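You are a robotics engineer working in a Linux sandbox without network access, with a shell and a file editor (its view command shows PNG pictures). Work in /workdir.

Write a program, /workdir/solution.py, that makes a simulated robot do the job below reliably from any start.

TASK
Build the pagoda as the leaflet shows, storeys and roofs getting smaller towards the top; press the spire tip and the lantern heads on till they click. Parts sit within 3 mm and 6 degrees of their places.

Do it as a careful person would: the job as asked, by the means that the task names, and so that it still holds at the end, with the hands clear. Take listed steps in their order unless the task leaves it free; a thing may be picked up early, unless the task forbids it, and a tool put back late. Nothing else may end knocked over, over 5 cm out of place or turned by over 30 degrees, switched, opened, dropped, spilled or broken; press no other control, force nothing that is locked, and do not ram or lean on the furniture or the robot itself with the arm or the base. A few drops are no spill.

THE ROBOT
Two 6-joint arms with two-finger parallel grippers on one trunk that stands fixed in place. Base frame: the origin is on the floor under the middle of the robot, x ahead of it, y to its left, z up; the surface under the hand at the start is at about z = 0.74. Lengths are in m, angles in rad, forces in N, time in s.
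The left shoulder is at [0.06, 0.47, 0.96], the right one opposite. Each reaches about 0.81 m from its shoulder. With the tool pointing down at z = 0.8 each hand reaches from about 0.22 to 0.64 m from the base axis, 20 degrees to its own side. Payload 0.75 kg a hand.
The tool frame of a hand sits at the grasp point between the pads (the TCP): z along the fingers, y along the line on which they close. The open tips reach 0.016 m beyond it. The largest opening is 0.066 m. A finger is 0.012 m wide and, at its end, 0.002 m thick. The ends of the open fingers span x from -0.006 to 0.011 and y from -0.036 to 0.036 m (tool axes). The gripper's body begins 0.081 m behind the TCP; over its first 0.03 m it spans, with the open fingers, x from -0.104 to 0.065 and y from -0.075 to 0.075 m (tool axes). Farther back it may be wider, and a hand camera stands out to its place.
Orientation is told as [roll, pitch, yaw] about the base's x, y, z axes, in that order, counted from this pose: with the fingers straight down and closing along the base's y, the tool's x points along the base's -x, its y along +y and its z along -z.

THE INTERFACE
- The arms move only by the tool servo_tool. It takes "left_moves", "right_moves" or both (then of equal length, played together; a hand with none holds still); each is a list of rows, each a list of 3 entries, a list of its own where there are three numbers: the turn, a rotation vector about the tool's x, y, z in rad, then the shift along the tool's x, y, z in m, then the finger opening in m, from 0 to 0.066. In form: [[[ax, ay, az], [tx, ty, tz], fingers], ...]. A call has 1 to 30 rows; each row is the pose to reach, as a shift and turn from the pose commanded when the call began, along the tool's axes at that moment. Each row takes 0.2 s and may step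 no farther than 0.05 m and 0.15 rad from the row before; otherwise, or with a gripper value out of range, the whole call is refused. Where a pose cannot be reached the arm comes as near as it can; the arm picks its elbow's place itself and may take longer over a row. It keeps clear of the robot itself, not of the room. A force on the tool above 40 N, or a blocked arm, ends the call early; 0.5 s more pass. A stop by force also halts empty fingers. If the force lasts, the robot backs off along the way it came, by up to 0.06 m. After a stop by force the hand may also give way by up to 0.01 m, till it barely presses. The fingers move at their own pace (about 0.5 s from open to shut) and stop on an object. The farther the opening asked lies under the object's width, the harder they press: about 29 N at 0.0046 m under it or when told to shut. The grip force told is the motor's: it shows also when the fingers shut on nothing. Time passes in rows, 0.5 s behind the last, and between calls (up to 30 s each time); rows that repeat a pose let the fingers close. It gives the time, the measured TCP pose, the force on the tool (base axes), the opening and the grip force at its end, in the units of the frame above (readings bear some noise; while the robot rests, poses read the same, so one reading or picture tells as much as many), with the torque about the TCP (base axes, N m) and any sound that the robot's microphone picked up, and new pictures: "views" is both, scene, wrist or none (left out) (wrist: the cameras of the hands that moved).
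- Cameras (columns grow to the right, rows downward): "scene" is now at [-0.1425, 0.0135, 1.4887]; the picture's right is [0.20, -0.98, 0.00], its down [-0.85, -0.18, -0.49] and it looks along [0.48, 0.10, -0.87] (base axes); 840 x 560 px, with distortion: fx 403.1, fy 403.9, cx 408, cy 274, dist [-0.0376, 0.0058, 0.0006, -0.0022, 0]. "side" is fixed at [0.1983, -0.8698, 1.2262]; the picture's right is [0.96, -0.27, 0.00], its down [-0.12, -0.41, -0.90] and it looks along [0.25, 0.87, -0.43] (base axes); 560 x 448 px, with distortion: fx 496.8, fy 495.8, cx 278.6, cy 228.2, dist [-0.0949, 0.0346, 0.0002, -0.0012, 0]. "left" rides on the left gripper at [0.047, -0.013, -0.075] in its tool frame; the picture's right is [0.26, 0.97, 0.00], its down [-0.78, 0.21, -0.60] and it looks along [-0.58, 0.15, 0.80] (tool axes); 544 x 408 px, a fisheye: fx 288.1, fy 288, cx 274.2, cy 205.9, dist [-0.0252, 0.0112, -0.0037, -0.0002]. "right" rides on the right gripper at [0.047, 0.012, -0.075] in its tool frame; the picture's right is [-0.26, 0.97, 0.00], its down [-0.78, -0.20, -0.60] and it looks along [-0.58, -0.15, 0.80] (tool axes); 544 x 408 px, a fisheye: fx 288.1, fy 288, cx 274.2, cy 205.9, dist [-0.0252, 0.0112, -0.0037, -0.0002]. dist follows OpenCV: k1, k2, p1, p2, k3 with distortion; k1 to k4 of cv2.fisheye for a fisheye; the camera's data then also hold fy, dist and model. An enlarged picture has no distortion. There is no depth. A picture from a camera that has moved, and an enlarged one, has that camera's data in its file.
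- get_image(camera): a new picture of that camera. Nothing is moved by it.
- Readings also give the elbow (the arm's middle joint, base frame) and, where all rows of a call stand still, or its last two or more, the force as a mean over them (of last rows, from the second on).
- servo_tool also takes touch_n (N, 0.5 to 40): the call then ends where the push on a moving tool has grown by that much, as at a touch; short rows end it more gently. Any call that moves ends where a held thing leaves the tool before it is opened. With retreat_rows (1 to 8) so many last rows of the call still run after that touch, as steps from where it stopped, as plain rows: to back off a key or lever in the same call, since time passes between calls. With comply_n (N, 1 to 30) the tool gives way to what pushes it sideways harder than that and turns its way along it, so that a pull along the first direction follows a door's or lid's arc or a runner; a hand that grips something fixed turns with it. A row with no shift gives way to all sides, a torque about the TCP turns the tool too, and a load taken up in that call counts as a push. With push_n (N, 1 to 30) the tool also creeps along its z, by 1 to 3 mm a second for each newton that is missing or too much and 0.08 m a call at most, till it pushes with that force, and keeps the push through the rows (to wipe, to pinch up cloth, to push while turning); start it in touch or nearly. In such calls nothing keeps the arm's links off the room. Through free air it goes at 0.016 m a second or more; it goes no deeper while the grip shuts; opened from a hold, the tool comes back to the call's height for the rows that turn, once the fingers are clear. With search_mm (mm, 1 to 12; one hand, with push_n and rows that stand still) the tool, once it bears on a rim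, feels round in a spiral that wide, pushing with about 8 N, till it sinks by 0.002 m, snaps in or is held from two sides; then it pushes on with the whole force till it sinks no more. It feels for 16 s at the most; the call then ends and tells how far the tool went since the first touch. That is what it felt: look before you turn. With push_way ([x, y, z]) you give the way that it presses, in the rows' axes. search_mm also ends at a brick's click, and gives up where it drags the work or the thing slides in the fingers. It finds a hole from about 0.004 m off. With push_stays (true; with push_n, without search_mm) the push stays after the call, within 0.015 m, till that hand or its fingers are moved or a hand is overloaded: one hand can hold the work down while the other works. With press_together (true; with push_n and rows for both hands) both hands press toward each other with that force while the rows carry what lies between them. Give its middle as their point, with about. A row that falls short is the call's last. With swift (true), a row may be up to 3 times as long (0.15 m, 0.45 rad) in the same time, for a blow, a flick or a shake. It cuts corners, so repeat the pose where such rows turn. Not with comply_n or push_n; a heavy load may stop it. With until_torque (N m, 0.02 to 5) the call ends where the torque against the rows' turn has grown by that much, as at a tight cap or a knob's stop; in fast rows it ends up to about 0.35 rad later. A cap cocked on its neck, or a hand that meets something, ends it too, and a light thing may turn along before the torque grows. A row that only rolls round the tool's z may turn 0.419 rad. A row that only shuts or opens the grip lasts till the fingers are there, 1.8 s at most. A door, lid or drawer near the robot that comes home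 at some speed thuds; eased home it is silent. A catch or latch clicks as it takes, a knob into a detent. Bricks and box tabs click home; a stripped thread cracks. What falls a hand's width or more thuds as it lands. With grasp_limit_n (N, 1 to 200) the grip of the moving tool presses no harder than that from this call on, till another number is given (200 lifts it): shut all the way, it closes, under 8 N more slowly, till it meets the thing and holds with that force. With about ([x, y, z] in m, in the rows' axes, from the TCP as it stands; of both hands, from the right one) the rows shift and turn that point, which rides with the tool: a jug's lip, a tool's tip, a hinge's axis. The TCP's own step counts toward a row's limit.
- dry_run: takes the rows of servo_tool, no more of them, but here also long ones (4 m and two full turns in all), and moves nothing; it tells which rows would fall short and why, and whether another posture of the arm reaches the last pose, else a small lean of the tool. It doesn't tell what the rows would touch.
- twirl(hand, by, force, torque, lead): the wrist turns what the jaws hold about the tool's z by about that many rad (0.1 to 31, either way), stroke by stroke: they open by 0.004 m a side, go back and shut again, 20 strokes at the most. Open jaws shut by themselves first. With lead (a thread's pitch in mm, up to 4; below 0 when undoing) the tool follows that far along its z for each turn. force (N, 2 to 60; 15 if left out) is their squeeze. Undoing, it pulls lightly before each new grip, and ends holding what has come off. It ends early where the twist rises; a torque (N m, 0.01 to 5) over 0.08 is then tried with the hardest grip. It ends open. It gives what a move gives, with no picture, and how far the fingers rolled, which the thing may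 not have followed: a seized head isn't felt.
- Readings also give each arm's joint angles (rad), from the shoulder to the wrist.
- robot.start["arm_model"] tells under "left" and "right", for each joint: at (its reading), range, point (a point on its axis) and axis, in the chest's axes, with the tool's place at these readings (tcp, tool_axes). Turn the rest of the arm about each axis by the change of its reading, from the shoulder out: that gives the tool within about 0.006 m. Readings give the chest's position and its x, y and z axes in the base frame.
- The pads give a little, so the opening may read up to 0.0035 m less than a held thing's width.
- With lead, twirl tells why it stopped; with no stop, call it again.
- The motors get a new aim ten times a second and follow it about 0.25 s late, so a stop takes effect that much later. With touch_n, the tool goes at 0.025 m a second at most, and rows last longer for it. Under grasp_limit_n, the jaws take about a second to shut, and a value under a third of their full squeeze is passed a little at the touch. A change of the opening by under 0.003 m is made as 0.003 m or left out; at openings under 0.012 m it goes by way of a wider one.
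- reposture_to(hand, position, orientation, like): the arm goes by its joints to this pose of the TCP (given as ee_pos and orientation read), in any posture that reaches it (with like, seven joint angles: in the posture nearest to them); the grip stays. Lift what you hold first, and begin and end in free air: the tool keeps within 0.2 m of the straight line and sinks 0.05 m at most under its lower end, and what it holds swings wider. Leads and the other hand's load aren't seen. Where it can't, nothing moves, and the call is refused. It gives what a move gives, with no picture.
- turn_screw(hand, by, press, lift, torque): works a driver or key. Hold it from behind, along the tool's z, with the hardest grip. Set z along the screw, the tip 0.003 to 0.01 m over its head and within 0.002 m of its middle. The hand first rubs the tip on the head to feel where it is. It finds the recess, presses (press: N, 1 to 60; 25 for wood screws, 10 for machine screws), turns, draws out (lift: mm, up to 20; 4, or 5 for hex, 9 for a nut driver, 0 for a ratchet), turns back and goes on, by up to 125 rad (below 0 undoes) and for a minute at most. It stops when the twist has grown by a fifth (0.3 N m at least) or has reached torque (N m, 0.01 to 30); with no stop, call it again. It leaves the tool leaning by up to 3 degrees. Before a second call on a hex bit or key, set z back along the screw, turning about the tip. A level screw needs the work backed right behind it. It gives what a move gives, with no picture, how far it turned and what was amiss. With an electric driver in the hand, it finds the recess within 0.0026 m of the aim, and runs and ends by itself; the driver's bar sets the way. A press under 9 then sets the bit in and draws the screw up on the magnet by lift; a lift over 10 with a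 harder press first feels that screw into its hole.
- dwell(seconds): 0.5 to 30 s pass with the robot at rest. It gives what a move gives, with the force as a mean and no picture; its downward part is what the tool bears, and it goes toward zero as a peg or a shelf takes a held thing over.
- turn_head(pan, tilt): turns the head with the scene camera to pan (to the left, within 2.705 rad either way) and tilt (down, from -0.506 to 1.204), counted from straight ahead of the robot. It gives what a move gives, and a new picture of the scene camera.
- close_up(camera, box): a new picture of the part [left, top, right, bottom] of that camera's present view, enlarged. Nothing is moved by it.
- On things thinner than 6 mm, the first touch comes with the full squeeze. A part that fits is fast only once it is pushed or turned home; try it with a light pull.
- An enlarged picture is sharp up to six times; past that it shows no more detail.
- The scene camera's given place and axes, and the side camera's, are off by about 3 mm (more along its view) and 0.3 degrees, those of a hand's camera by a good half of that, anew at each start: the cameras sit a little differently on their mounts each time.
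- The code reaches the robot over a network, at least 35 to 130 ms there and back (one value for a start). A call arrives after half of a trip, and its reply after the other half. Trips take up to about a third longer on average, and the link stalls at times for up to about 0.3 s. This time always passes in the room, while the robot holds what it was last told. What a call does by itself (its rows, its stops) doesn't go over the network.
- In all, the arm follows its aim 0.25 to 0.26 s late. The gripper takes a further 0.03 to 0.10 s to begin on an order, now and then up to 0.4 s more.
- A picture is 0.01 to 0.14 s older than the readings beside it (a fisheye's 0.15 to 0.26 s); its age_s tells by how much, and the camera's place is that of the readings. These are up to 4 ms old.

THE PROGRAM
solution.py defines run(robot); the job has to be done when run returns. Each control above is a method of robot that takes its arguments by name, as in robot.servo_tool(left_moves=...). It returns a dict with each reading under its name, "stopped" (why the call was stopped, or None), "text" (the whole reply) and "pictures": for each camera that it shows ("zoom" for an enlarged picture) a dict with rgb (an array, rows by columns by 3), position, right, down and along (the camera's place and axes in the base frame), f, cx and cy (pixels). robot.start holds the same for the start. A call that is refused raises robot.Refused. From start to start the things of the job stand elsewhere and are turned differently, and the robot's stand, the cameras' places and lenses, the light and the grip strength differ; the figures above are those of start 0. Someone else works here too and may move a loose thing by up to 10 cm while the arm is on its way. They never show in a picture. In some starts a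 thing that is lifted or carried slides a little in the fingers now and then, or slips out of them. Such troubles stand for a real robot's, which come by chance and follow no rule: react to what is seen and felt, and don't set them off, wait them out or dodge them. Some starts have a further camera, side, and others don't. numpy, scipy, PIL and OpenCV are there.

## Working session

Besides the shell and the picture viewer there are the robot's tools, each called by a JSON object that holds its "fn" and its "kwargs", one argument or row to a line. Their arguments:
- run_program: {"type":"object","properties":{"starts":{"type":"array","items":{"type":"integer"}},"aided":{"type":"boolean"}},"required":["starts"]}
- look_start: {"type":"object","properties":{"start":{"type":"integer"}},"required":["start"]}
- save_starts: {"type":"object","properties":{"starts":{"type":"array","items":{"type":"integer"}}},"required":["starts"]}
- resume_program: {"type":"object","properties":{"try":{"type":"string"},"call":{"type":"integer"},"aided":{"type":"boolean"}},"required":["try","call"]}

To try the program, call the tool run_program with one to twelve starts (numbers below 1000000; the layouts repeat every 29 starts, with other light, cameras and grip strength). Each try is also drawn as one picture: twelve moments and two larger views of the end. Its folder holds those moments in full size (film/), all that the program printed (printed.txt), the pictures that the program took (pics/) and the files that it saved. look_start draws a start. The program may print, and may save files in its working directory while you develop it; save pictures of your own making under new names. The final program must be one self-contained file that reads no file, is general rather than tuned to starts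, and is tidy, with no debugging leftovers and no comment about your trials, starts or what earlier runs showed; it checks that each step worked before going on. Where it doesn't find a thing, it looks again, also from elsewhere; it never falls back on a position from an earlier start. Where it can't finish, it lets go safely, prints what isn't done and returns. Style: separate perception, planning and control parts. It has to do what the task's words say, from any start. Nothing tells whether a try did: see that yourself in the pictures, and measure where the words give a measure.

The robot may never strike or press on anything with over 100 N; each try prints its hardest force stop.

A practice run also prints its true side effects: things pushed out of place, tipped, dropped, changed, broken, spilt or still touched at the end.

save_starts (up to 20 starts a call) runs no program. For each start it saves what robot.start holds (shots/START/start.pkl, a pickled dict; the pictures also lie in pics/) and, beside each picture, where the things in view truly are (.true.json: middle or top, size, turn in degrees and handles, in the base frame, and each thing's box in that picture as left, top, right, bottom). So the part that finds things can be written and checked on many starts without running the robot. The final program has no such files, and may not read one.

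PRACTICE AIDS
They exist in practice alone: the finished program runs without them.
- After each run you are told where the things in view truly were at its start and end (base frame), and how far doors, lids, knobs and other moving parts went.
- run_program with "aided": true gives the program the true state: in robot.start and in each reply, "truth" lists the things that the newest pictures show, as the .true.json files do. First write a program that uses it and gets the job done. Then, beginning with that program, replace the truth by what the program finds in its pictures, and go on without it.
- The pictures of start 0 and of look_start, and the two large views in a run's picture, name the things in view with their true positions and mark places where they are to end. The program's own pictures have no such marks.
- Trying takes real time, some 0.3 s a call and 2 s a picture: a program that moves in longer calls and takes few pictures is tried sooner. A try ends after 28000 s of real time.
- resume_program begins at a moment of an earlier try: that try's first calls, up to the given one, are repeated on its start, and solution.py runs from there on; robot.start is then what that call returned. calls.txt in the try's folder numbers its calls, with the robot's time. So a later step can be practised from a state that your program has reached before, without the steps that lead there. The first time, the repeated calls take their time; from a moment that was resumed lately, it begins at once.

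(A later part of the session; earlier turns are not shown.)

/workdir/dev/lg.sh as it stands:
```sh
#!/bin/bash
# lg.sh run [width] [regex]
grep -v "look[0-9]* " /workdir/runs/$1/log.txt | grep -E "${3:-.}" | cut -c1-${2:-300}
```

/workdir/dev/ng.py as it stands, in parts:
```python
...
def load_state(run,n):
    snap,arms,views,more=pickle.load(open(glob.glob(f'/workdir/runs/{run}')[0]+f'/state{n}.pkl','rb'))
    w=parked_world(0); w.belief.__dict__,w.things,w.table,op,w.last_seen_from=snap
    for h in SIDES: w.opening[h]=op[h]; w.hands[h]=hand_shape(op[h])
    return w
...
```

{"fn": "run_program", "kwargs": {
  "starts": [0,4,6,7,9,10,11,13],
  "aided": true
}}

```text
start 0: the program ran to its end; ended at 1998 s after 611 calls; force stops 0; side effects: none; picture: runs/030_start0/film.png
truly, at the start (base frame, m): pagoda base middle [0.401, 0.021, 0.76], turned 69.0 degrees; stone stairs middle [0.33, -0.15, 0.761], turned -90.0 degrees; first storey middle [0.55, -0.32, 0.758], turned -90.0 degrees; first roof middle [0.581, 0.22, 0.762], turned 17.0 degrees; second storey middle [0.475, -0.15, 0.758], turned -90.0 degrees; second roof middle [0.418, 0.208, 0.762], turned -90.0 degrees; third storey middle [0.597, -0.413, 0.752], turned -47.0 degrees; third roof middle [0.595, 0.362, 0.762], turned -2.0 degrees; fourth storey middle [0.543, -0.207, 0.758], turned -92.0 degrees; fourth roof middle [0.331, 0.44, 0.757], turned -36.0 degrees; fifth storey middle [0.695, -0.262, 0.752], turned -74.0 degrees; fifth roof middle [0.452, 0.385, 0.765], turned -65.0 degrees; spire middle [0.475, -0.325, 0.777], turned -90.0 degrees; spire ring middle [0.302, -0.193, 0.752], turned 103.0 degrees; spire ring middle [0.461, -0.403, 0.746], turned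 -48.0 degrees; spire ring middle [0.425, -0.257, 0.752], turned 98.0 degrees
truly, at the end (base frame, m): pagoda base middle [0.401, 0.021, 0.76], turned 69.0 degrees; stone stairs middle [0.43, 0.01, 0.761], turned 69.0 degrees; first storey middle [0.567, -0.216, 0.777], turned -83.0 degrees; first roof middle [0.581, 0.22, 0.762], turned 17.0 degrees; second storey middle [0.475, -0.15, 0.758], turned -90.0 degrees; second roof middle [0.418, 0.208, 0.762], turned -90.0 degrees; third storey middle [0.597, -0.413, 0.752], turned -47.0 degrees; third roof middle [0.595, 0.362, 0.762], turned -2.0 degrees; fourth storey middle [0.54, -0.204, 0.758], turned -91.0 degrees; fourth roof middle [0.331, 0.44, 0.757], turned -36.0 degrees; fifth storey middle [0.695, -0.262, 0.752], turned -74.0 degrees; fifth roof middle [0.452, 0.385, 0.765], turned -65.0 degrees; spire middle [0.475, -0.325, 0.777], turned -90.0 degrees; spire ring middle [0.302, -0.193, 0.752], turned 103.0 degrees; spire ring middle [0.461, -0.403, 0.746], turned -48.0 degrees; spire ring middle [0.425, -0.257, 0.752], turned 98.0 degrees
Trouble: the right arm was stopped: stopped in row 9 (right hand): the held thing left the tool; the commanded pose is now the measured one.
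Trouble: the storey 1 can't be found.
Trouble: the storey 1 can't be found.
Trouble: the storey 1 can't be found.
Trouble: the storey 1 can't be found.
Trouble: the storey 1 can't be found.
Trouble: the storey 1 can't be found.
Trouble: the storey 1 can't be found.
Not done: storey 1, roof 1, storey 2, roof 2, storey 3, roof 3, storey 4, roof 4, storey 5, roof 5, spire, ring 1, ring 2, ring 3, tip.
calls 611 looks 142 real 2922s cpu 856s

start 4: the program ran to its end; ended at 2259 s after 1241 calls; force stops 0; side effects: none; picture: runs/030_start4/film.png
truly, at the start (base frame, m): pagoda base middle [0.435, 0.126, 0.76], turned -1.0 degrees; stone stairs middle [0.336, -0.087, 0.761], turned 71.0 degrees; first storey middle [0.55, -0.22, 0.758], turned -90.0 degrees; first roof middle [0.574, 0.327, 0.762], turned -85.0 degrees; second storey middle [0.475, -0.05, 0.758], turned -90.0 degrees; second roof middle [0.436, 0.312, 0.762], turned -85.0 degrees; third storey middle [0.614, -0.304, 0.752], turned 77.0 degrees; third roof middle [0.572, 0.473, 0.762], turned -85.0 degrees; fourth storey middle [0.645, -0.177, 0.752], turned 25.0 degrees; fourth roof middle [0.349, 0.455, 0.762], turned -85.0 degrees; fifth storey middle [0.58, -0.104, 0.758], turned 7.0 degrees; fifth roof middle [0.459, 0.464, 0.765], turned -85.0 degrees; spire middle [0.475, -0.225, 0.777], turned -90.0 degrees; spire ring middle [0.517, -0.102, 0.752], turned -84.0 degrees; spire ring middle [0.383, -0.123, 0.752], turned -179.0 degrees; spire ring middle [0.394, -0.198, 0.752], turned 3.0 degrees
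truly, at the end (base frame, m): pagoda base middle [0.435, 0.126, 0.76], turned 0.0 degrees; stone stairs middle [0.435, 0.095, 0.761], turned -1.0 degrees; first storey middle [0.435, 0.151, 0.784], turned 0.0 degrees; first roof middle [0.436, 0.15, 0.804], turned 0.0 degrees; second storey middle [0.436, 0.15, 0.821], turned -90.0 degrees; second roof middle [0.436, 0.15, 0.842], turned 180.0 degrees; third storey middle [0.436, 0.15, 0.859], turned 180.0 degrees; third roof middle [0.436, 0.149, 0.879], turned -90.0 degrees; fourth storey middle [0.436, 0.149, 0.896], turned 0.0 degrees; fourth roof middle [0.437, 0.149, 0.916], turned -90.0 degrees; fifth storey middle [0.437, 0.149, 0.933], turned 180.0 degrees; fifth roof middle [0.437, 0.149, 0.956], turned 180.0 degrees; spire middle [0.437, 0.148, 0.99], turned -124.0 degrees; spire ring middle [0.438, 0.148, 1.005], turned 123.0 degrees; spire ring middle [0.437, 0.148, 0.993], turned 129.0 degrees; spire ring middle [0.437, 0.148, 0.981], turned -7.0 degrees
Trouble: the head 1 isn't where it was.
Trouble: the ring 3 doesn't sit right.
Trouble: the tip isn't where it was.
Trouble: the fingers didn't close on the tip.
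Trouble: the fingers didn't close on the tip.
Trouble: the fingers didn't close on the tip.
Trouble: the tip isn't where it was.
Trouble: the tip isn't where it was.
Trouble: the tip isn't where it was.
Trouble: the fingers didn't close on the tip.
Not done: tip.
calls 1241 looks 219 real 3600s cpu 531s

start 6: the program ran to its end; ended at 1801 s after 1138 calls; force stops 0; side effects: none; picture: runs/030_start6/film.png
truly, at the start (base frame, m): pagoda base middle [0.421, 0.123, 0.76], turned -84.0 degrees; stone stairs middle [0.323, -0.04, 0.761], turned -92.0 degrees; first storey middle [0.673, -0.179, 0.752], turned -43.0 degrees; first roof middle [0.551, 0.31, 0.762], turned -91.0 degrees; second storey middle [0.403, -0.1, 0.758], turned 178.0 degrees; second roof middle [0.41, 0.324, 0.762], turned 81.0 degrees; third storey middle [0.478, -0.12, 0.758], turned -12.0 degrees; third roof middle [0.636, 0.441, 0.757], turned -5.0 degrees; fourth storey middle [0.543, -0.048, 0.758], turned -92.0 degrees; fourth roof middle [0.34, 0.459, 0.762], turned -91.0 degrees; fifth storey middle [0.54, -0.133, 0.758], turned -92.0 degrees; fifth roof middle [0.45, 0.457, 0.765], turned -91.0 degrees; spire middle [0.462, -0.22, 0.777], turned -92.0 degrees; spire ring middle [0.393, -0.043, 0.752], turned -92.0 degrees; spire ring middle [0.303, -0.295, 0.746], turned -96.0 degrees; spire ring middle [0.389, -0.152, 0.752], turned -92.0 degrees
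truly, at the end (base frame, m): pagoda base middle [0.421, 0.123, 0.76], turned -84.0 degrees; stone stairs middle [0.391, 0.12, 0.761], turned -84.0 degrees; first storey middle [0.447, 0.126, 0.784], turned -174.0 degrees; first roof middle [0.447, 0.126, 0.804], turned 6.0 degrees; second storey middle [0.447, 0.125, 0.821], turned -84.0 degrees; second roof middle [0.448, 0.125, 0.842], turned 96.0 degrees; third storey middle [0.448, 0.125, 0.859], turned 6.0 degrees; third roof middle [0.448, 0.125, 0.879], turned -84.0 degrees; fourth storey middle [0.449, 0.125, 0.896], turned 6.0 degrees; fourth roof middle [0.449, 0.124, 0.916], turned -84.0 degrees; fifth storey middle [0.449, 0.124, 0.933], turned 96.0 degrees; fifth roof middle [0.449, 0.124, 0.956], turned 96.0 degrees; spire middle [0.45, 0.125, 0.99], turned -162.0 degrees; spire ring middle [0.451, 0.125, 1.005], turned -77.0 degrees; spire ring middle [0.45, 0.125, 0.981], turned -151.0 degrees; spire ring middle [0.45, 0.125, 0.993], turned -134.0 degrees
Trouble: the spire isn't where it was.
Trouble: the tip didn't click.
The pagoda is built.
calls 1138 looks 191 real 3106s cpu 212s

start 7: the program ran to its end; ended at 1630 s after 1022 calls; force stops 0; side effects: none; picture: runs/030_start7/film.png
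truly, at the start (base frame, m): pagoda base middle [0.368, 0.184, 0.76], turned -94.0 degrees; stone stairs middle [0.261, -0.031, 0.761], turned -147.0 degrees; first storey middle [0.511, -0.132, 0.758], turned -167.0 degrees; first roof middle [0.5, 0.362, 0.762], turned -90.0 degrees; second storey middle [0.564, -0.263, 0.752], turned 113.0 degrees; second roof middle [0.361, 0.359, 0.762], turned -90.0 degrees; third storey middle [0.441, -0.262, 0.752], turned -166.0 degrees; third roof middle [0.511, 0.508, 0.762], turned -90.0 degrees; fourth storey middle [0.666, -0.127, 0.752], turned -162.0 degrees; fourth roof middle [0.287, 0.509, 0.762], turned -90.0 degrees; fifth storey middle [0.496, -0.051, 0.758], turned 2.0 degrees; fifth roof middle [0.404, 0.483, 0.765], turned -176.0 degrees; spire middle [0.425, -0.175, 0.777], turned -90.0 degrees; spire ring middle [0.32, -0.061, 0.752], turned 178.0 degrees; spire ring middle [0.428, -0.01, 0.752], turned 138.0 degrees; spire ring middle [0.442, -0.089, 0.752], turned 91.0 degrees
truly, at the end (base frame, m): pagoda base middle [0.368, 0.184, 0.76], turned -94.0 degrees; stone stairs middle [0.338, 0.186, 0.761], turned -94.0 degrees; first storey middle [0.393, 0.182, 0.784], turned -94.0 degrees; first roof middle [0.393, 0.182, 0.804], turned -94.0 degrees; second storey middle [0.394, 0.181, 0.821], turned 86.0 degrees; second roof middle [0.394, 0.181, 0.842], turned -94.0 degrees; third storey middle [0.394, 0.181, 0.859], turned -4.0 degrees; third roof middle [0.395, 0.18, 0.879], turned -94.0 degrees; fourth roof middle [0.395, 0.18, 0.916], turned 176.0 degrees; fifth storey middle [0.395, 0.18, 0.933], turned 176.0 degrees; fifth roof middle [0.396, 0.18, 0.956], turned 86.0 degrees; spire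 middle [0.396, 0.179, 0.99], turned -142.0 degrees; spire ring middle [0.395, 0.179, 0.981], turned -178.0 degrees; spire ring middle [0.396, 0.179, 1.005], turned 109.0 degrees; spire ring middle [0.396, 0.179, 0.993], turned 17.0 degrees; lantern shaft middle [0.295, 0.127, 0.766], turned -51.0 degrees
Trouble: the head 1 leans.
The pagoda is built.
calls 1022 looks 172 real 2588s cpu 183s

start 9: the program ran to its end; ended at 4480 s after 2382 calls; force stops 0; side effects: pagoda stairs on the floor; picture: runs/030_start9/film.png
truly, at the start (base frame, m): pagoda base middle [0.439, 0.107, 0.76], turned 86.0 degrees; stone stairs middle [0.35, -0.07, 0.761], turned 123.0 degrees; first storey middle [0.542, -0.134, 0.758], turned 86.0 degrees; first roof middle [0.566, 0.315, 0.762], turned -84.0 degrees; second storey middle [0.57, -0.314, 0.752], turned 179.0 degrees; second roof middle [0.428, 0.296, 0.762], turned -84.0 degrees; third storey middle [0.475, -0.135, 0.758], turned -90.0 degrees; third roof middle [0.729, 0.453, 0.756], turned 159.0 degrees; fourth storey middle [0.55, -0.05, 0.758], turned -90.0 degrees; fourth roof middle [0.381, 0.531, 0.757], turned -54.0 degrees; fifth storey middle [0.649, -0.167, 0.752], turned -162.0 degrees; fifth roof middle [0.518, 0.459, 0.765], turned -127.0 degrees; spire middle [0.475, -0.225, 0.777], turned -90.0 degrees; spire ring middle [0.304, -0.077, 0.752], turned 5.0 degrees; spire ring middle [0.415, -0.12, 0.752], turned -28.0 degrees; spire ring middle [0.422, -0.217, 0.752], turned -25.0 degrees
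truly, at the end (base frame, m): pagoda base middle [0.485, 0.123, 0.76], turned 94.0 degrees; stone stairs middle [-0.297, 2.083, 0.012], turned 115.0 degrees; first storey middle [0.46, 0.122, 0.784], turned -176.0 degrees; first roof middle [0.46, 0.122, 0.804], turned -85.0 degrees; second storey middle [0.46, 0.122, 0.821], turned -86.0 degrees; second roof middle [0.428, 0.296, 0.762], turned -84.0 degrees; third storey middle [0.475, -0.135, 0.758], turned -90.0 degrees; third roof middle [0.358, 0.406, 0.762], turned -15.0 degrees; fourth storey middle [0.55, -0.05, 0.758], turned -90.0 degrees; fourth roof middle [0.381, 0.531, 0.757], turned -54.0 degrees; fifth storey middle [0.649, -0.167, 0.752], turned -162.0 degrees; fifth roof middle [0.518, 0.459, 0.765], turned -127.0 degrees; spire middle [0.475, -0.225, 0.777], turned -90.0 degrees; spire ring middle [0.304, -0.077, 0.752], turned 5.0 degrees; spire ring middle [0.415, -0.12, 0.752], turned -28.0 degrees; spire ring middle [0.422, -0.217, 0.752], turned -25.0 degrees
Trouble: the base isn't where it was.
Trouble: the base isn't where it was.
Trouble: the left arm was stopped: stopped in row 6 (left hand): the held thing left the tool; the commanded pose is now the measured one.
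Trouble: the stairs isn't where it was.
Trouble: the stairs isn't where it was.
Trouble: no grip brings the stairs to its seat.
Trouble: no grip brings the stairs to its seat.
Trouble: the stairs isn't where it was.
Trouble: the post 2 isn't where it was.
Not done: stairs, roof 2, storey 3, roof 3, storey 4, roof 4, storey 5, roof 5, spire, ring 1, ring 2, ring 3, tip.
calls 2382 looks 445 real 6715s cpu 1523s

start 10: the program ran to its end; ended at 2235 s after 1230 calls; force stops 0; side effects: none; picture: runs/030_start10/film.png
truly, at the start (base frame, m): pagoda base middle [0.373, 0.177, 0.76], turned -105.0 degrees; stone stairs middle [0.28, 0.0, 0.761], turned -90.0 degrees; first storey middle [0.642, -0.12, 0.752], turned 180.0 degrees; first roof middle [0.506, 0.369, 0.762], turned -94.0 degrees; second storey middle [0.425, 0.0, 0.758], turned -90.0 degrees; second roof middle [0.367, 0.376, 0.762], turned -94.0 degrees; third storey middle [0.473, -0.256, 0.752], turned 73.0 degrees; third roof middle [0.556, 0.514, 0.762], turned -90.0 degrees; fourth storey middle [0.5, -0.025, 0.758], turned -99.0 degrees; fourth roof middle [0.315, 0.501, 0.762], turned -34.0 degrees; fifth storey middle [0.52, -0.104, 0.758], turned -12.0 degrees; fifth roof middle [0.44, 0.541, 0.765], turned 122.0 degrees; spire middle [0.425, -0.175, 0.777], turned -90.0 degrees; spire ring middle [0.359, -0.023, 0.752], turned 153.0 degrees; spire ring middle [0.263, -0.178, 0.752], turned 108.0 degrees; spire ring middle [0.313, -0.117, 0.752], turned 165.0 degrees
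truly, at the end (base frame, m): pagoda base middle [0.373, 0.176, 0.76], turned -105.0 degrees; stone stairs middle [0.344, 0.184, 0.761], turned -104.0 degrees; first storey middle [0.397, 0.17, 0.784], turned -15.0 degrees; first roof middle [0.397, 0.169, 0.804], turned -105.0 degrees; second storey middle [0.397, 0.169, 0.821], turned 75.0 degrees; second roof middle [0.397, 0.169, 0.842], turned -105.0 degrees; third storey middle [0.397, 0.169, 0.859], turned -15.0 degrees; third roof middle [0.397, 0.169, 0.879], turned 165.0 degrees; fourth storey middle [0.397, 0.169, 0.896], turned -15.0 degrees; fourth roof middle [0.397, 0.169, 0.916], turned -105.0 degrees; fifth storey middle [0.397, 0.168, 0.933], turned 165.0 degrees; fifth roof middle [0.397, 0.168, 0.956], turned -15.0 degrees; spire middle [0.397, 0.168, 0.99], turned -139.0 degrees; spire ring middle [0.397, 0.168, 0.981], turned 54.0 degrees; spire ring middle [0.397, 0.168, 0.993], turned 98.0 degrees; spire ring middle [0.397, 0.168, 1.005], turned 178.0 degrees
Trouble: the head 1 leans.
Trouble: the head 2 leans.
Trouble: the tip doesn't sit right.
Trouble: the tip doesn't sit right.
Trouble: no grip brings the tip to its seat.
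Trouble: the tip isn't where it was.
Trouble: the tip isn't where it was.
Trouble: the tip isn't where it was.
Trouble: no grip brings the tip to its seat.
Trouble: the tip isn't where it was.
Not done: tip.
calls 1230 looks 206 real 3835s cpu 607s

start 11: the program ran to its end; ended at 1557 s after 976 calls; force stops 0; side effects: none; picture: runs/030_start11/film.png
truly, at the start (base frame, m): pagoda base middle [0.413, 0.086, 0.76], turned 79.0 degrees; stone stairs middle [0.356, -0.114, 0.761], turned -7.0 degrees; first storey middle [0.55, -0.27, 0.758], turned -90.0 degrees; first roof middle [0.568, 0.28, 0.762], turned -89.0 degrees; second storey middle [0.475, -0.1, 0.758], turned -90.0 degrees; second roof middle [0.429, 0.273, 0.762], turned -89.0 degrees; third storey middle [0.475, -0.185, 0.758], turned -90.0 degrees; third roof middle [0.599, 0.421, 0.762], turned 17.0 degrees; fourth storey middle [0.676, -0.213, 0.752], turned 69.0 degrees; fourth roof middle [0.358, 0.435, 0.762], turned 160.0 degrees; fifth storey middle [0.551, -0.138, 0.758], turned -89.0 degrees; fifth roof middle [0.461, 0.424, 0.765], turned -89.0 degrees; spire middle [0.475, -0.275, 0.777], turned -90.0 degrees; spire ring middle [0.4, -0.1, 0.752], turned -90.0 degrees; spire ring middle [0.384, -0.162, 0.752], turned 166.0 degrees; spire ring middle [0.487, -0.346, 0.746], turned 122.0 degrees
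truly, at the end (base frame, m): pagoda base middle [0.414, 0.086, 0.76], turned 79.0 degrees; stone stairs middle [0.445, 0.08, 0.761], turned 79.0 degrees; first storey middle [0.39, 0.092, 0.784], turned -101.0 degrees; first roof middle [0.391, 0.092, 0.804], turned -101.0 degrees; second storey middle [0.391, 0.092, 0.821], turned -11.0 degrees; second roof middle [0.391, 0.092, 0.842], turned 169.0 degrees; third storey middle [0.392, 0.093, 0.859], turned -11.0 degrees; third roof middle [0.392, 0.093, 0.879], turned -11.0 degrees; fourth storey middle [0.392, 0.093, 0.896], turned 79.0 degrees; fourth roof middle [0.393, 0.093, 0.916], turned 79.0 degrees; fifth storey middle [0.393, 0.093, 0.933], turned -101.0 degrees; fifth roof middle [0.393, 0.093, 0.956], turned 169.0 degrees; spire middle [0.393, 0.093, 0.99], turned -113.0 degrees; spire ring middle [0.394, 0.093, 1.005], turned -44.0 degrees; spire ring middle [0.393, 0.093, 0.981], turned -143.0 degrees; spire ring middle [0.394, 0.093, 0.993], turned -153.0 degrees
The pagoda is built.
calls 976 looks 164 real 2474s cpu 187s

start 13: the program ran to its end; ended at 2064 s after 1113 calls; force stops 0; side effects: none; picture: runs/030_start13/film.png
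truly, at the start (base frame, m): pagoda base middle [0.455, 0.009, 0.76], turned -96.0 degrees; stone stairs middle [0.33, -0.15, 0.761], turned -90.0 degrees; first storey middle [0.55, -0.32, 0.758], turned -90.0 degrees; first roof middle [0.551, 0.203, 0.762], turned -90.0 degrees; second storey middle [0.459, -0.176, 0.758], turned -69.0 degrees; second roof middle [0.412, 0.198, 0.762], turned -90.0 degrees; third storey middle [0.554, -0.412, 0.752], turned -125.0 degrees; third roof middle [0.56, 0.349, 0.762], turned -90.0 degrees; fourth storey middle [0.559, -0.179, 0.758], turned -79.0 degrees; fourth roof middle [0.328, 0.325, 0.762], turned 105.0 degrees; fifth storey middle [0.708, -0.268, 0.752], turned 57.0 degrees; fifth roof middle [0.446, 0.348, 0.765], turned -90.0 degrees; spire middle [0.475, -0.325, 0.777], turned -90.0 degrees; spire ring middle [0.4, -0.15, 0.752], turned -90.0 degrees; spire ring middle [0.452, -0.404, 0.746], turned -107.0 degrees; spire ring middle [0.481, -0.278, 0.752], turned 134.0 degrees
truly, at the end (base frame, m): pagoda base middle [0.455, 0.009, 0.76], turned -96.0 degrees; stone stairs middle [0.424, 0.013, 0.761], turned -96.0 degrees; first storey middle [0.48, 0.007, 0.784], turned -96.0 degrees; first roof middle [0.481, 0.007, 0.804], turned -6.0 degrees; second storey middle [0.481, 0.008, 0.821], turned -96.0 degrees; second roof middle [0.481, 0.008, 0.842], turned 84.0 degrees; third storey middle [0.481, 0.008, 0.859], turned -96.0 degrees; third roof middle [0.481, 0.008, 0.879], turned -6.0 degrees; fourth storey middle [0.482, 0.008, 0.896], turned -96.0 degrees; fourth roof middle [0.482, 0.008, 0.916], turned -6.0 degrees; fifth storey middle [0.482, 0.009, 0.933], turned 84.0 degrees; fifth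 roof middle [0.483, 0.009, 0.956], turned 84.0 degrees; spire middle [0.482, 0.009, 0.99], turned -129.0 degrees; spire ring middle [0.482, 0.009, 0.981], turned -27.0 degrees; spire ring middle [0.481, 0.009, 1.005], turned -163.0 degrees; spire ring middle [0.482, 0.009, 0.993], turned 48.0 degrees
Trouble: the head 2 isn't where it was.
Trouble: the post 2 isn't where it was.
Trouble: the post 2 isn't where it was.
Trouble: the post 2 isn't where it was.
Trouble: the post 2 isn't where it was.
Trouble: the post 2 isn't where it was.
Trouble: the post 2 isn't where it was.
Trouble: no grip brings the post 2 to its seat.
Trouble: the post 2 isn't where it was.
Not done: post 2, head 2.
calls 1113 looks 191 real 3501s cpu 577s
```

```bash
cd /workdir
dev/lg.sh 030_start9 230 | grep -v approach | head -48
```

```text
[  13   106] SURVEY missing [] 28s
[  13   115] PICK stairs right [349. -70. 779.] lean0 o43 q[ 0.95  0.73  1.43 -0.    0.98  0.37]
[  27   168]   grasp w-1.2 [0.4 0.1 -0.7 -0.1 0.2 0.5]
[  28   174] PUT_DOWN stairs right [301.  35. 774.] lean0 o43 q[1.13 0.96 0.98 0.   1.2  1.65]
[  33   187]   lower [0.5 0.6 -7.5]2 [0.4 0.4 -7.5]8 tilt [0.2 -0.0 0.3]
[  40   204] PICK stairs left [301.  35. 773.] lean0 o43 q[-1.07  0.75  1.42  0.    0.98 -0.54]
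[  51   225]   grasp w-1.2 [1.9 0.6 0.5 -0.2 0.9 -0.1]
[  52   228] MOUNT stairs left [469. 105. 779.] lean1 o43 q[-0.73  0.91  1.06 -0.01  1.18 -0.66]
[  54   236] PRINT Trouble: the base isn't where it was.
[  54   236] RECOVER
[  63   253] SURVEY missing [] 4s
[  63   253] MOUNT stairs left [469. 105. 779.] lean1 o43 q[-0.73  0.91  1.06 -0.01  1.18 -0.66]
[  65   265] PRINT Trouble: the base isn't where it was.
[  65   265] RECOVER
[  74   282] SURVEY missing [] 4s
[  74   286] PUT_DOWN stairs left [299.  75. 776.] lean0 o56 q[-1.02  0.64  1.61 -0.    0.88 -1.02]
[  80   307]   lower [0.2 -0.7 -10.6]2 [-0.5 0.0 -7.7]5 [-0.5 0.2 -7.7]8 tilt [0.2 0.1 0.4]
[  84   314] RECOVER
[  94   330] SURVEY missing [] 4s
[  94   330] PICK stairs left [302.  75. 773.] lean0 o56 q[-1.02  0.65  1.6   0.    0.89 -1.02]
[ 105   351]   grasp w-1.2 [-0.5 -0.4 -0.6 -0.0 0.1 0.0]
[ 106   362] PUT_DOWN stairs left [348.  83. 774.] lean0 o56 q[-0.93  0.7   1.49 -0.    0.94 -0.93]
[ 112   379]   lower [0.5 0.5 -9.4]1 [0.4 -0.7 -7.9]7 [-0.0 -0.0 -7.7]10 tilt [0.1 -0.0 -0.0]
[ 116   385] PICK stairs left [348.  83. 773.] lean0 o56 q[-0.93  0.7   1.5   0.    0.94 -0.93]
[ 128   398]   grasp w-1.2 [-1.2 -0.6 -0.7 0.4 -0.4 -0.1]
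[ 129   408] PUT_DOWN stairs left [349.  84. 774.] lean0 o56 q[-0.93  0.7   1.5   0.01  0.94 -1.2 ]
[ 135   423]   lower [0.1 1.0 -10.1]2 [-1.4 1.1 -7.9]3 [-2.4 2.3 -7.9]9 tilt [0.6 0.6 0.2]
[ 139   429] PICK stairs left [350.  82. 773.] lean0 o56 q[-0.93  0.71  1.49  0.    0.94 -1.19]
[ 149   441]   grasp w-1.2 [-0.2 -0.0 -0.1 0.0 0.2 -0.1]
[ 150   451] PUT_DOWN stairs left [348.  83. 773.] lean0 o56 q[-0.93  0.71  1.5  -0.    0.94 -0.93]
[ 156   467]   lower [-0.5 0.2 -11.3]1 [-0.6 0.3 -8.1]3 [-0.9 0.6 -7.8]7 tilt [0.1 0.1 -0.0]
[ 160   474] PICK stairs left [348.  82. 773.] lean0 o56 q[-0.93  0.71  1.49  0.    0.94 -0.93]
[ 172   487]   grasp w-1.2 [-1.3 1.2 -0.3 -0.2 0.1 -0.2]
[ 173   499] PUT_DOWN stairs left [349.  83. 773.] lean0 o56 q[-0.93  0.71  1.49 -0.    0.94 -0.93]
[ 179   515]   lower [0.7 -0.7 -10.1]2 [0.6 -0.3 -8.2]5 [0.5 -0.1 -8.2]9 tilt [-0.1 -0.2 -0.2]
[ 183   521] PICK stairs left [346.  84. 773.] lean0 o56 q[-0.93  0.7   1.5  -0.    0.94 -0.94]
[ 195   534]   grasp w-1.0 [0.9 1.9 0.9 -0.4 0.1 0.0]
[ 196   547] PUT_DOWN stairs left [347.  83. 772.] lean0 o56 q[-0.93  0.71  1.5  -0.    0.94 -0.93]
[ 202   564]   lower [-0.1 -0.5 -9.4]3 [-0.3 1.0 -8.1]7 [-0.5 1.4 -8.1]8 tilt [0.1 0.1 0.3]
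[ 206   570] PICK stairs left [348.  81. 773.] lean0 o56 q[-0.93  0.71  1.49  0.    0.94 -0.92]
[ 216   581]   grasp w-1.2 [-1.1 -1.4 -1.7 0.3 -0.4 -0.1]
[ 217   592] PUT_DOWN stairs left [348.  84. 775.] lean0 o56 q[-0.93  0.7   1.5   0.01  0.94 -1.2 ]
[ 223   608]   lower [-0.2 0.3 -10.9]2 [-0.2 -0.1 -8.0]3 [-0.2 0.0 -7.9]7 tilt [0.0 0.1 0.2]
[ 227   614] PICK stairs left [348.  84. 773.] lean0 o56 q[-0.93  0.7   1.5   0.    0.94 -1.19]
[ 238   627]   grasp w-1.2 [0.5 -0.4 0.3 0.1 -0.1 -0.1]
[ 239   639] PUT_DOWN stairs left [347.  83. 773.] lean0 o56 q[-0.93  0.7   1.5   0.    0.94 -0.93]
[ 245   659]   lower [-0.4 0.9 -11.6]2 [-0.5 0.5 -8.0]3 [-0.6 0.6 -8.0]8 tilt [0.2 0.2 0.0]
[ 249   667] PICK stairs left [348.  83. 773.] lean0 o56 q[-0.93  0.71  1.49  0.    0.94 -0.93]
```

```bash
cd /workdir; dev/lg.sh 030_start9 150 "PICK|MOUNT|PUT_|PRINT|SEARCH|PRESS" | awk 'NR>28' | awk '{print $1,$2,$3,$4,$5,$6,$7,$8,$9,$10,$11}' | head -50
```

```text
[ 315 823] PICK stairs left [348. 82. 773.] lean0 o56
[ 326 843] PUT_DOWN stairs left [348. 83. 773.] lean0 o56
[ 335 864] PICK stairs left [348. 82. 773.] lean0 o56
[ 346 888] PUT_DOWN stairs left [348. 83. 773.] lean0 o56
[ 355 915] PICK stairs left [347. 82. 773.] lean0 o56
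[ 366 941] PUT_DOWN stairs left [348. 84. 772.] lean0 o56
[ 376 973] PICK stairs left [347. 83. 773.] lean0 o56
[ 387 997] PUT_DOWN stairs left [348. 83. 773.] lean0 o56
[ 397 1023] PICK stairs left [348. 82. 773.] lean0 o56
[ 410 1055] PUT_DOWN stairs left [347. 83. 772.] lean0 o56
[ 420 1081] PICK stairs left [347. 82. 773.] lean0 o56
[ 431 1111] PUT_DOWN stairs left [348. 83. 773.] lean0 o56
[ 441 1139] PICK stairs left [348. 84. 773.] lean0 o56
[ 452 1164] PUT_DOWN stairs left [348. 83. 772.] lean0 o56
[ 461 1189] PICK stairs left [347. 83. 773.] lean0 o56
[ 474 1214] PUT_DOWN stairs left [348. 83. 773.] lean0 o56
[ 483 1238] PICK stairs left [348. 83. 773.] lean0 o56
[ 494 1261] PUT_DOWN stairs left [348. 83. 773.] lean0 o56
[ 505 1285] PICK stairs left [348. 83. 773.] lean0 o56
[ 516 1305] PUT_DOWN stairs left [347. 83. 773.] lean0 o56
[ 526 1333] PICK stairs left [348. 82. 773.] lean0 o56
[ 539 1355] PUT_DOWN stairs left [349. 83. 773.] lean0 o56
[ 549 1378] PICK stairs left [348. 82. 773.] lean0 o56
[ 560 1405] PUT_DOWN stairs left [348. 83. 773.] lean0 o56
[ 570 1428] PICK stairs left [347. 83. 773.] lean0 o56
[ 581 1452] PUT_DOWN stairs left [347. 83. 773.] lean0 o56
[ 591 1476] PICK stairs left [348. 82. 773.] lean0 o56
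[ 602 1503] PUT_DOWN stairs left [348. 83. 773.] lean0 o56
[ 612 1531] PICK stairs left [349. 83. 773.] lean0 o56
[ 623 1556] PUT_DOWN stairs left [347. 83. 773.] lean0 o56
[ 633 1584] PICK stairs left [348. 83. 773.] lean0 o56
[ 646 1610] PUT_DOWN stairs left [349. 83. 774.] lean0 o56
[ 656 1637] PICK stairs left [349. 81. 773.] lean0 o56
[ 667 1664] PUT_DOWN stairs left [348. 85. 772.] lean0 o56
[ 677 1690] PICK stairs left [348. 83. 773.] lean0 o56
[ 690 1714] PUT_DOWN stairs left [348. 85. 774.] lean0 o56
[ 699 1741] PICK stairs left [347. 86. 773.] lean0 o56
[ 714 1769] PUT_DOWN stairs left [347. 85. 772.] lean0 o56
[ 724 1798] PICK stairs left [348. 85. 773.] lean0 o56
[ 735 1822] PUT_DOWN stairs left [347. 85. 772.] lean0 o56
[ 745 1848] PICK stairs left [348. 84. 773.] lean0 o56
[ 756 1871] PUT_DOWN stairs left [347. 85. 773.] lean0 o56
[ 765 1895] PICK stairs left [348. 86. 773.] lean0 o56
[ 776 1917] PUT_DOWN stairs left [347. 85. 772.] lean0 o56
[ 785 1938] PICK stairs left [347. 85. 773.] lean0 o56
[ 800 1968] PUT_DOWN stairs left [347. 85. 772.] lean0 o56
[ 810 1995] PICK stairs left [346. 83. 773.] lean0 o56
[ 821 2020] PUT_DOWN stairs left [346. 85. 773.] lean0 o56
[ 831 2048] PICK stairs left [349. 84. 773.] lean0 o56
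[ 843 2078] PUT_DOWN stairs left [347. 85. 772.] lean0 o56
```

```bash
cd /workdir; ls; wc -l src/*; ls runs | tail -30
```

```text
dev
mk.sh
pics
runs
shots
solution.py
src
start0
   118 src/s0_geometry.py
   284 src/s1_models.py
   296 src/s2_perception.py
   395 src/s3_world.py
   377 src/s4_planning.py
   237 src/s5_control.py
   358 src/s6_job.py
  2065 total
020_start3
021_start24
022_start24
023_start1
023_start12
023_start24
023_start3
023_start5
023_start8
024_start24
025_start24
026_start24
027_start24
028_start24
029_start14
029_start17
029_start18
029_start2
029_start22
029_start25
029_start27
029_start5
030_start0
030_start10
030_start11
030_start13
030_start4
030_start6
030_start7
030_start9
```

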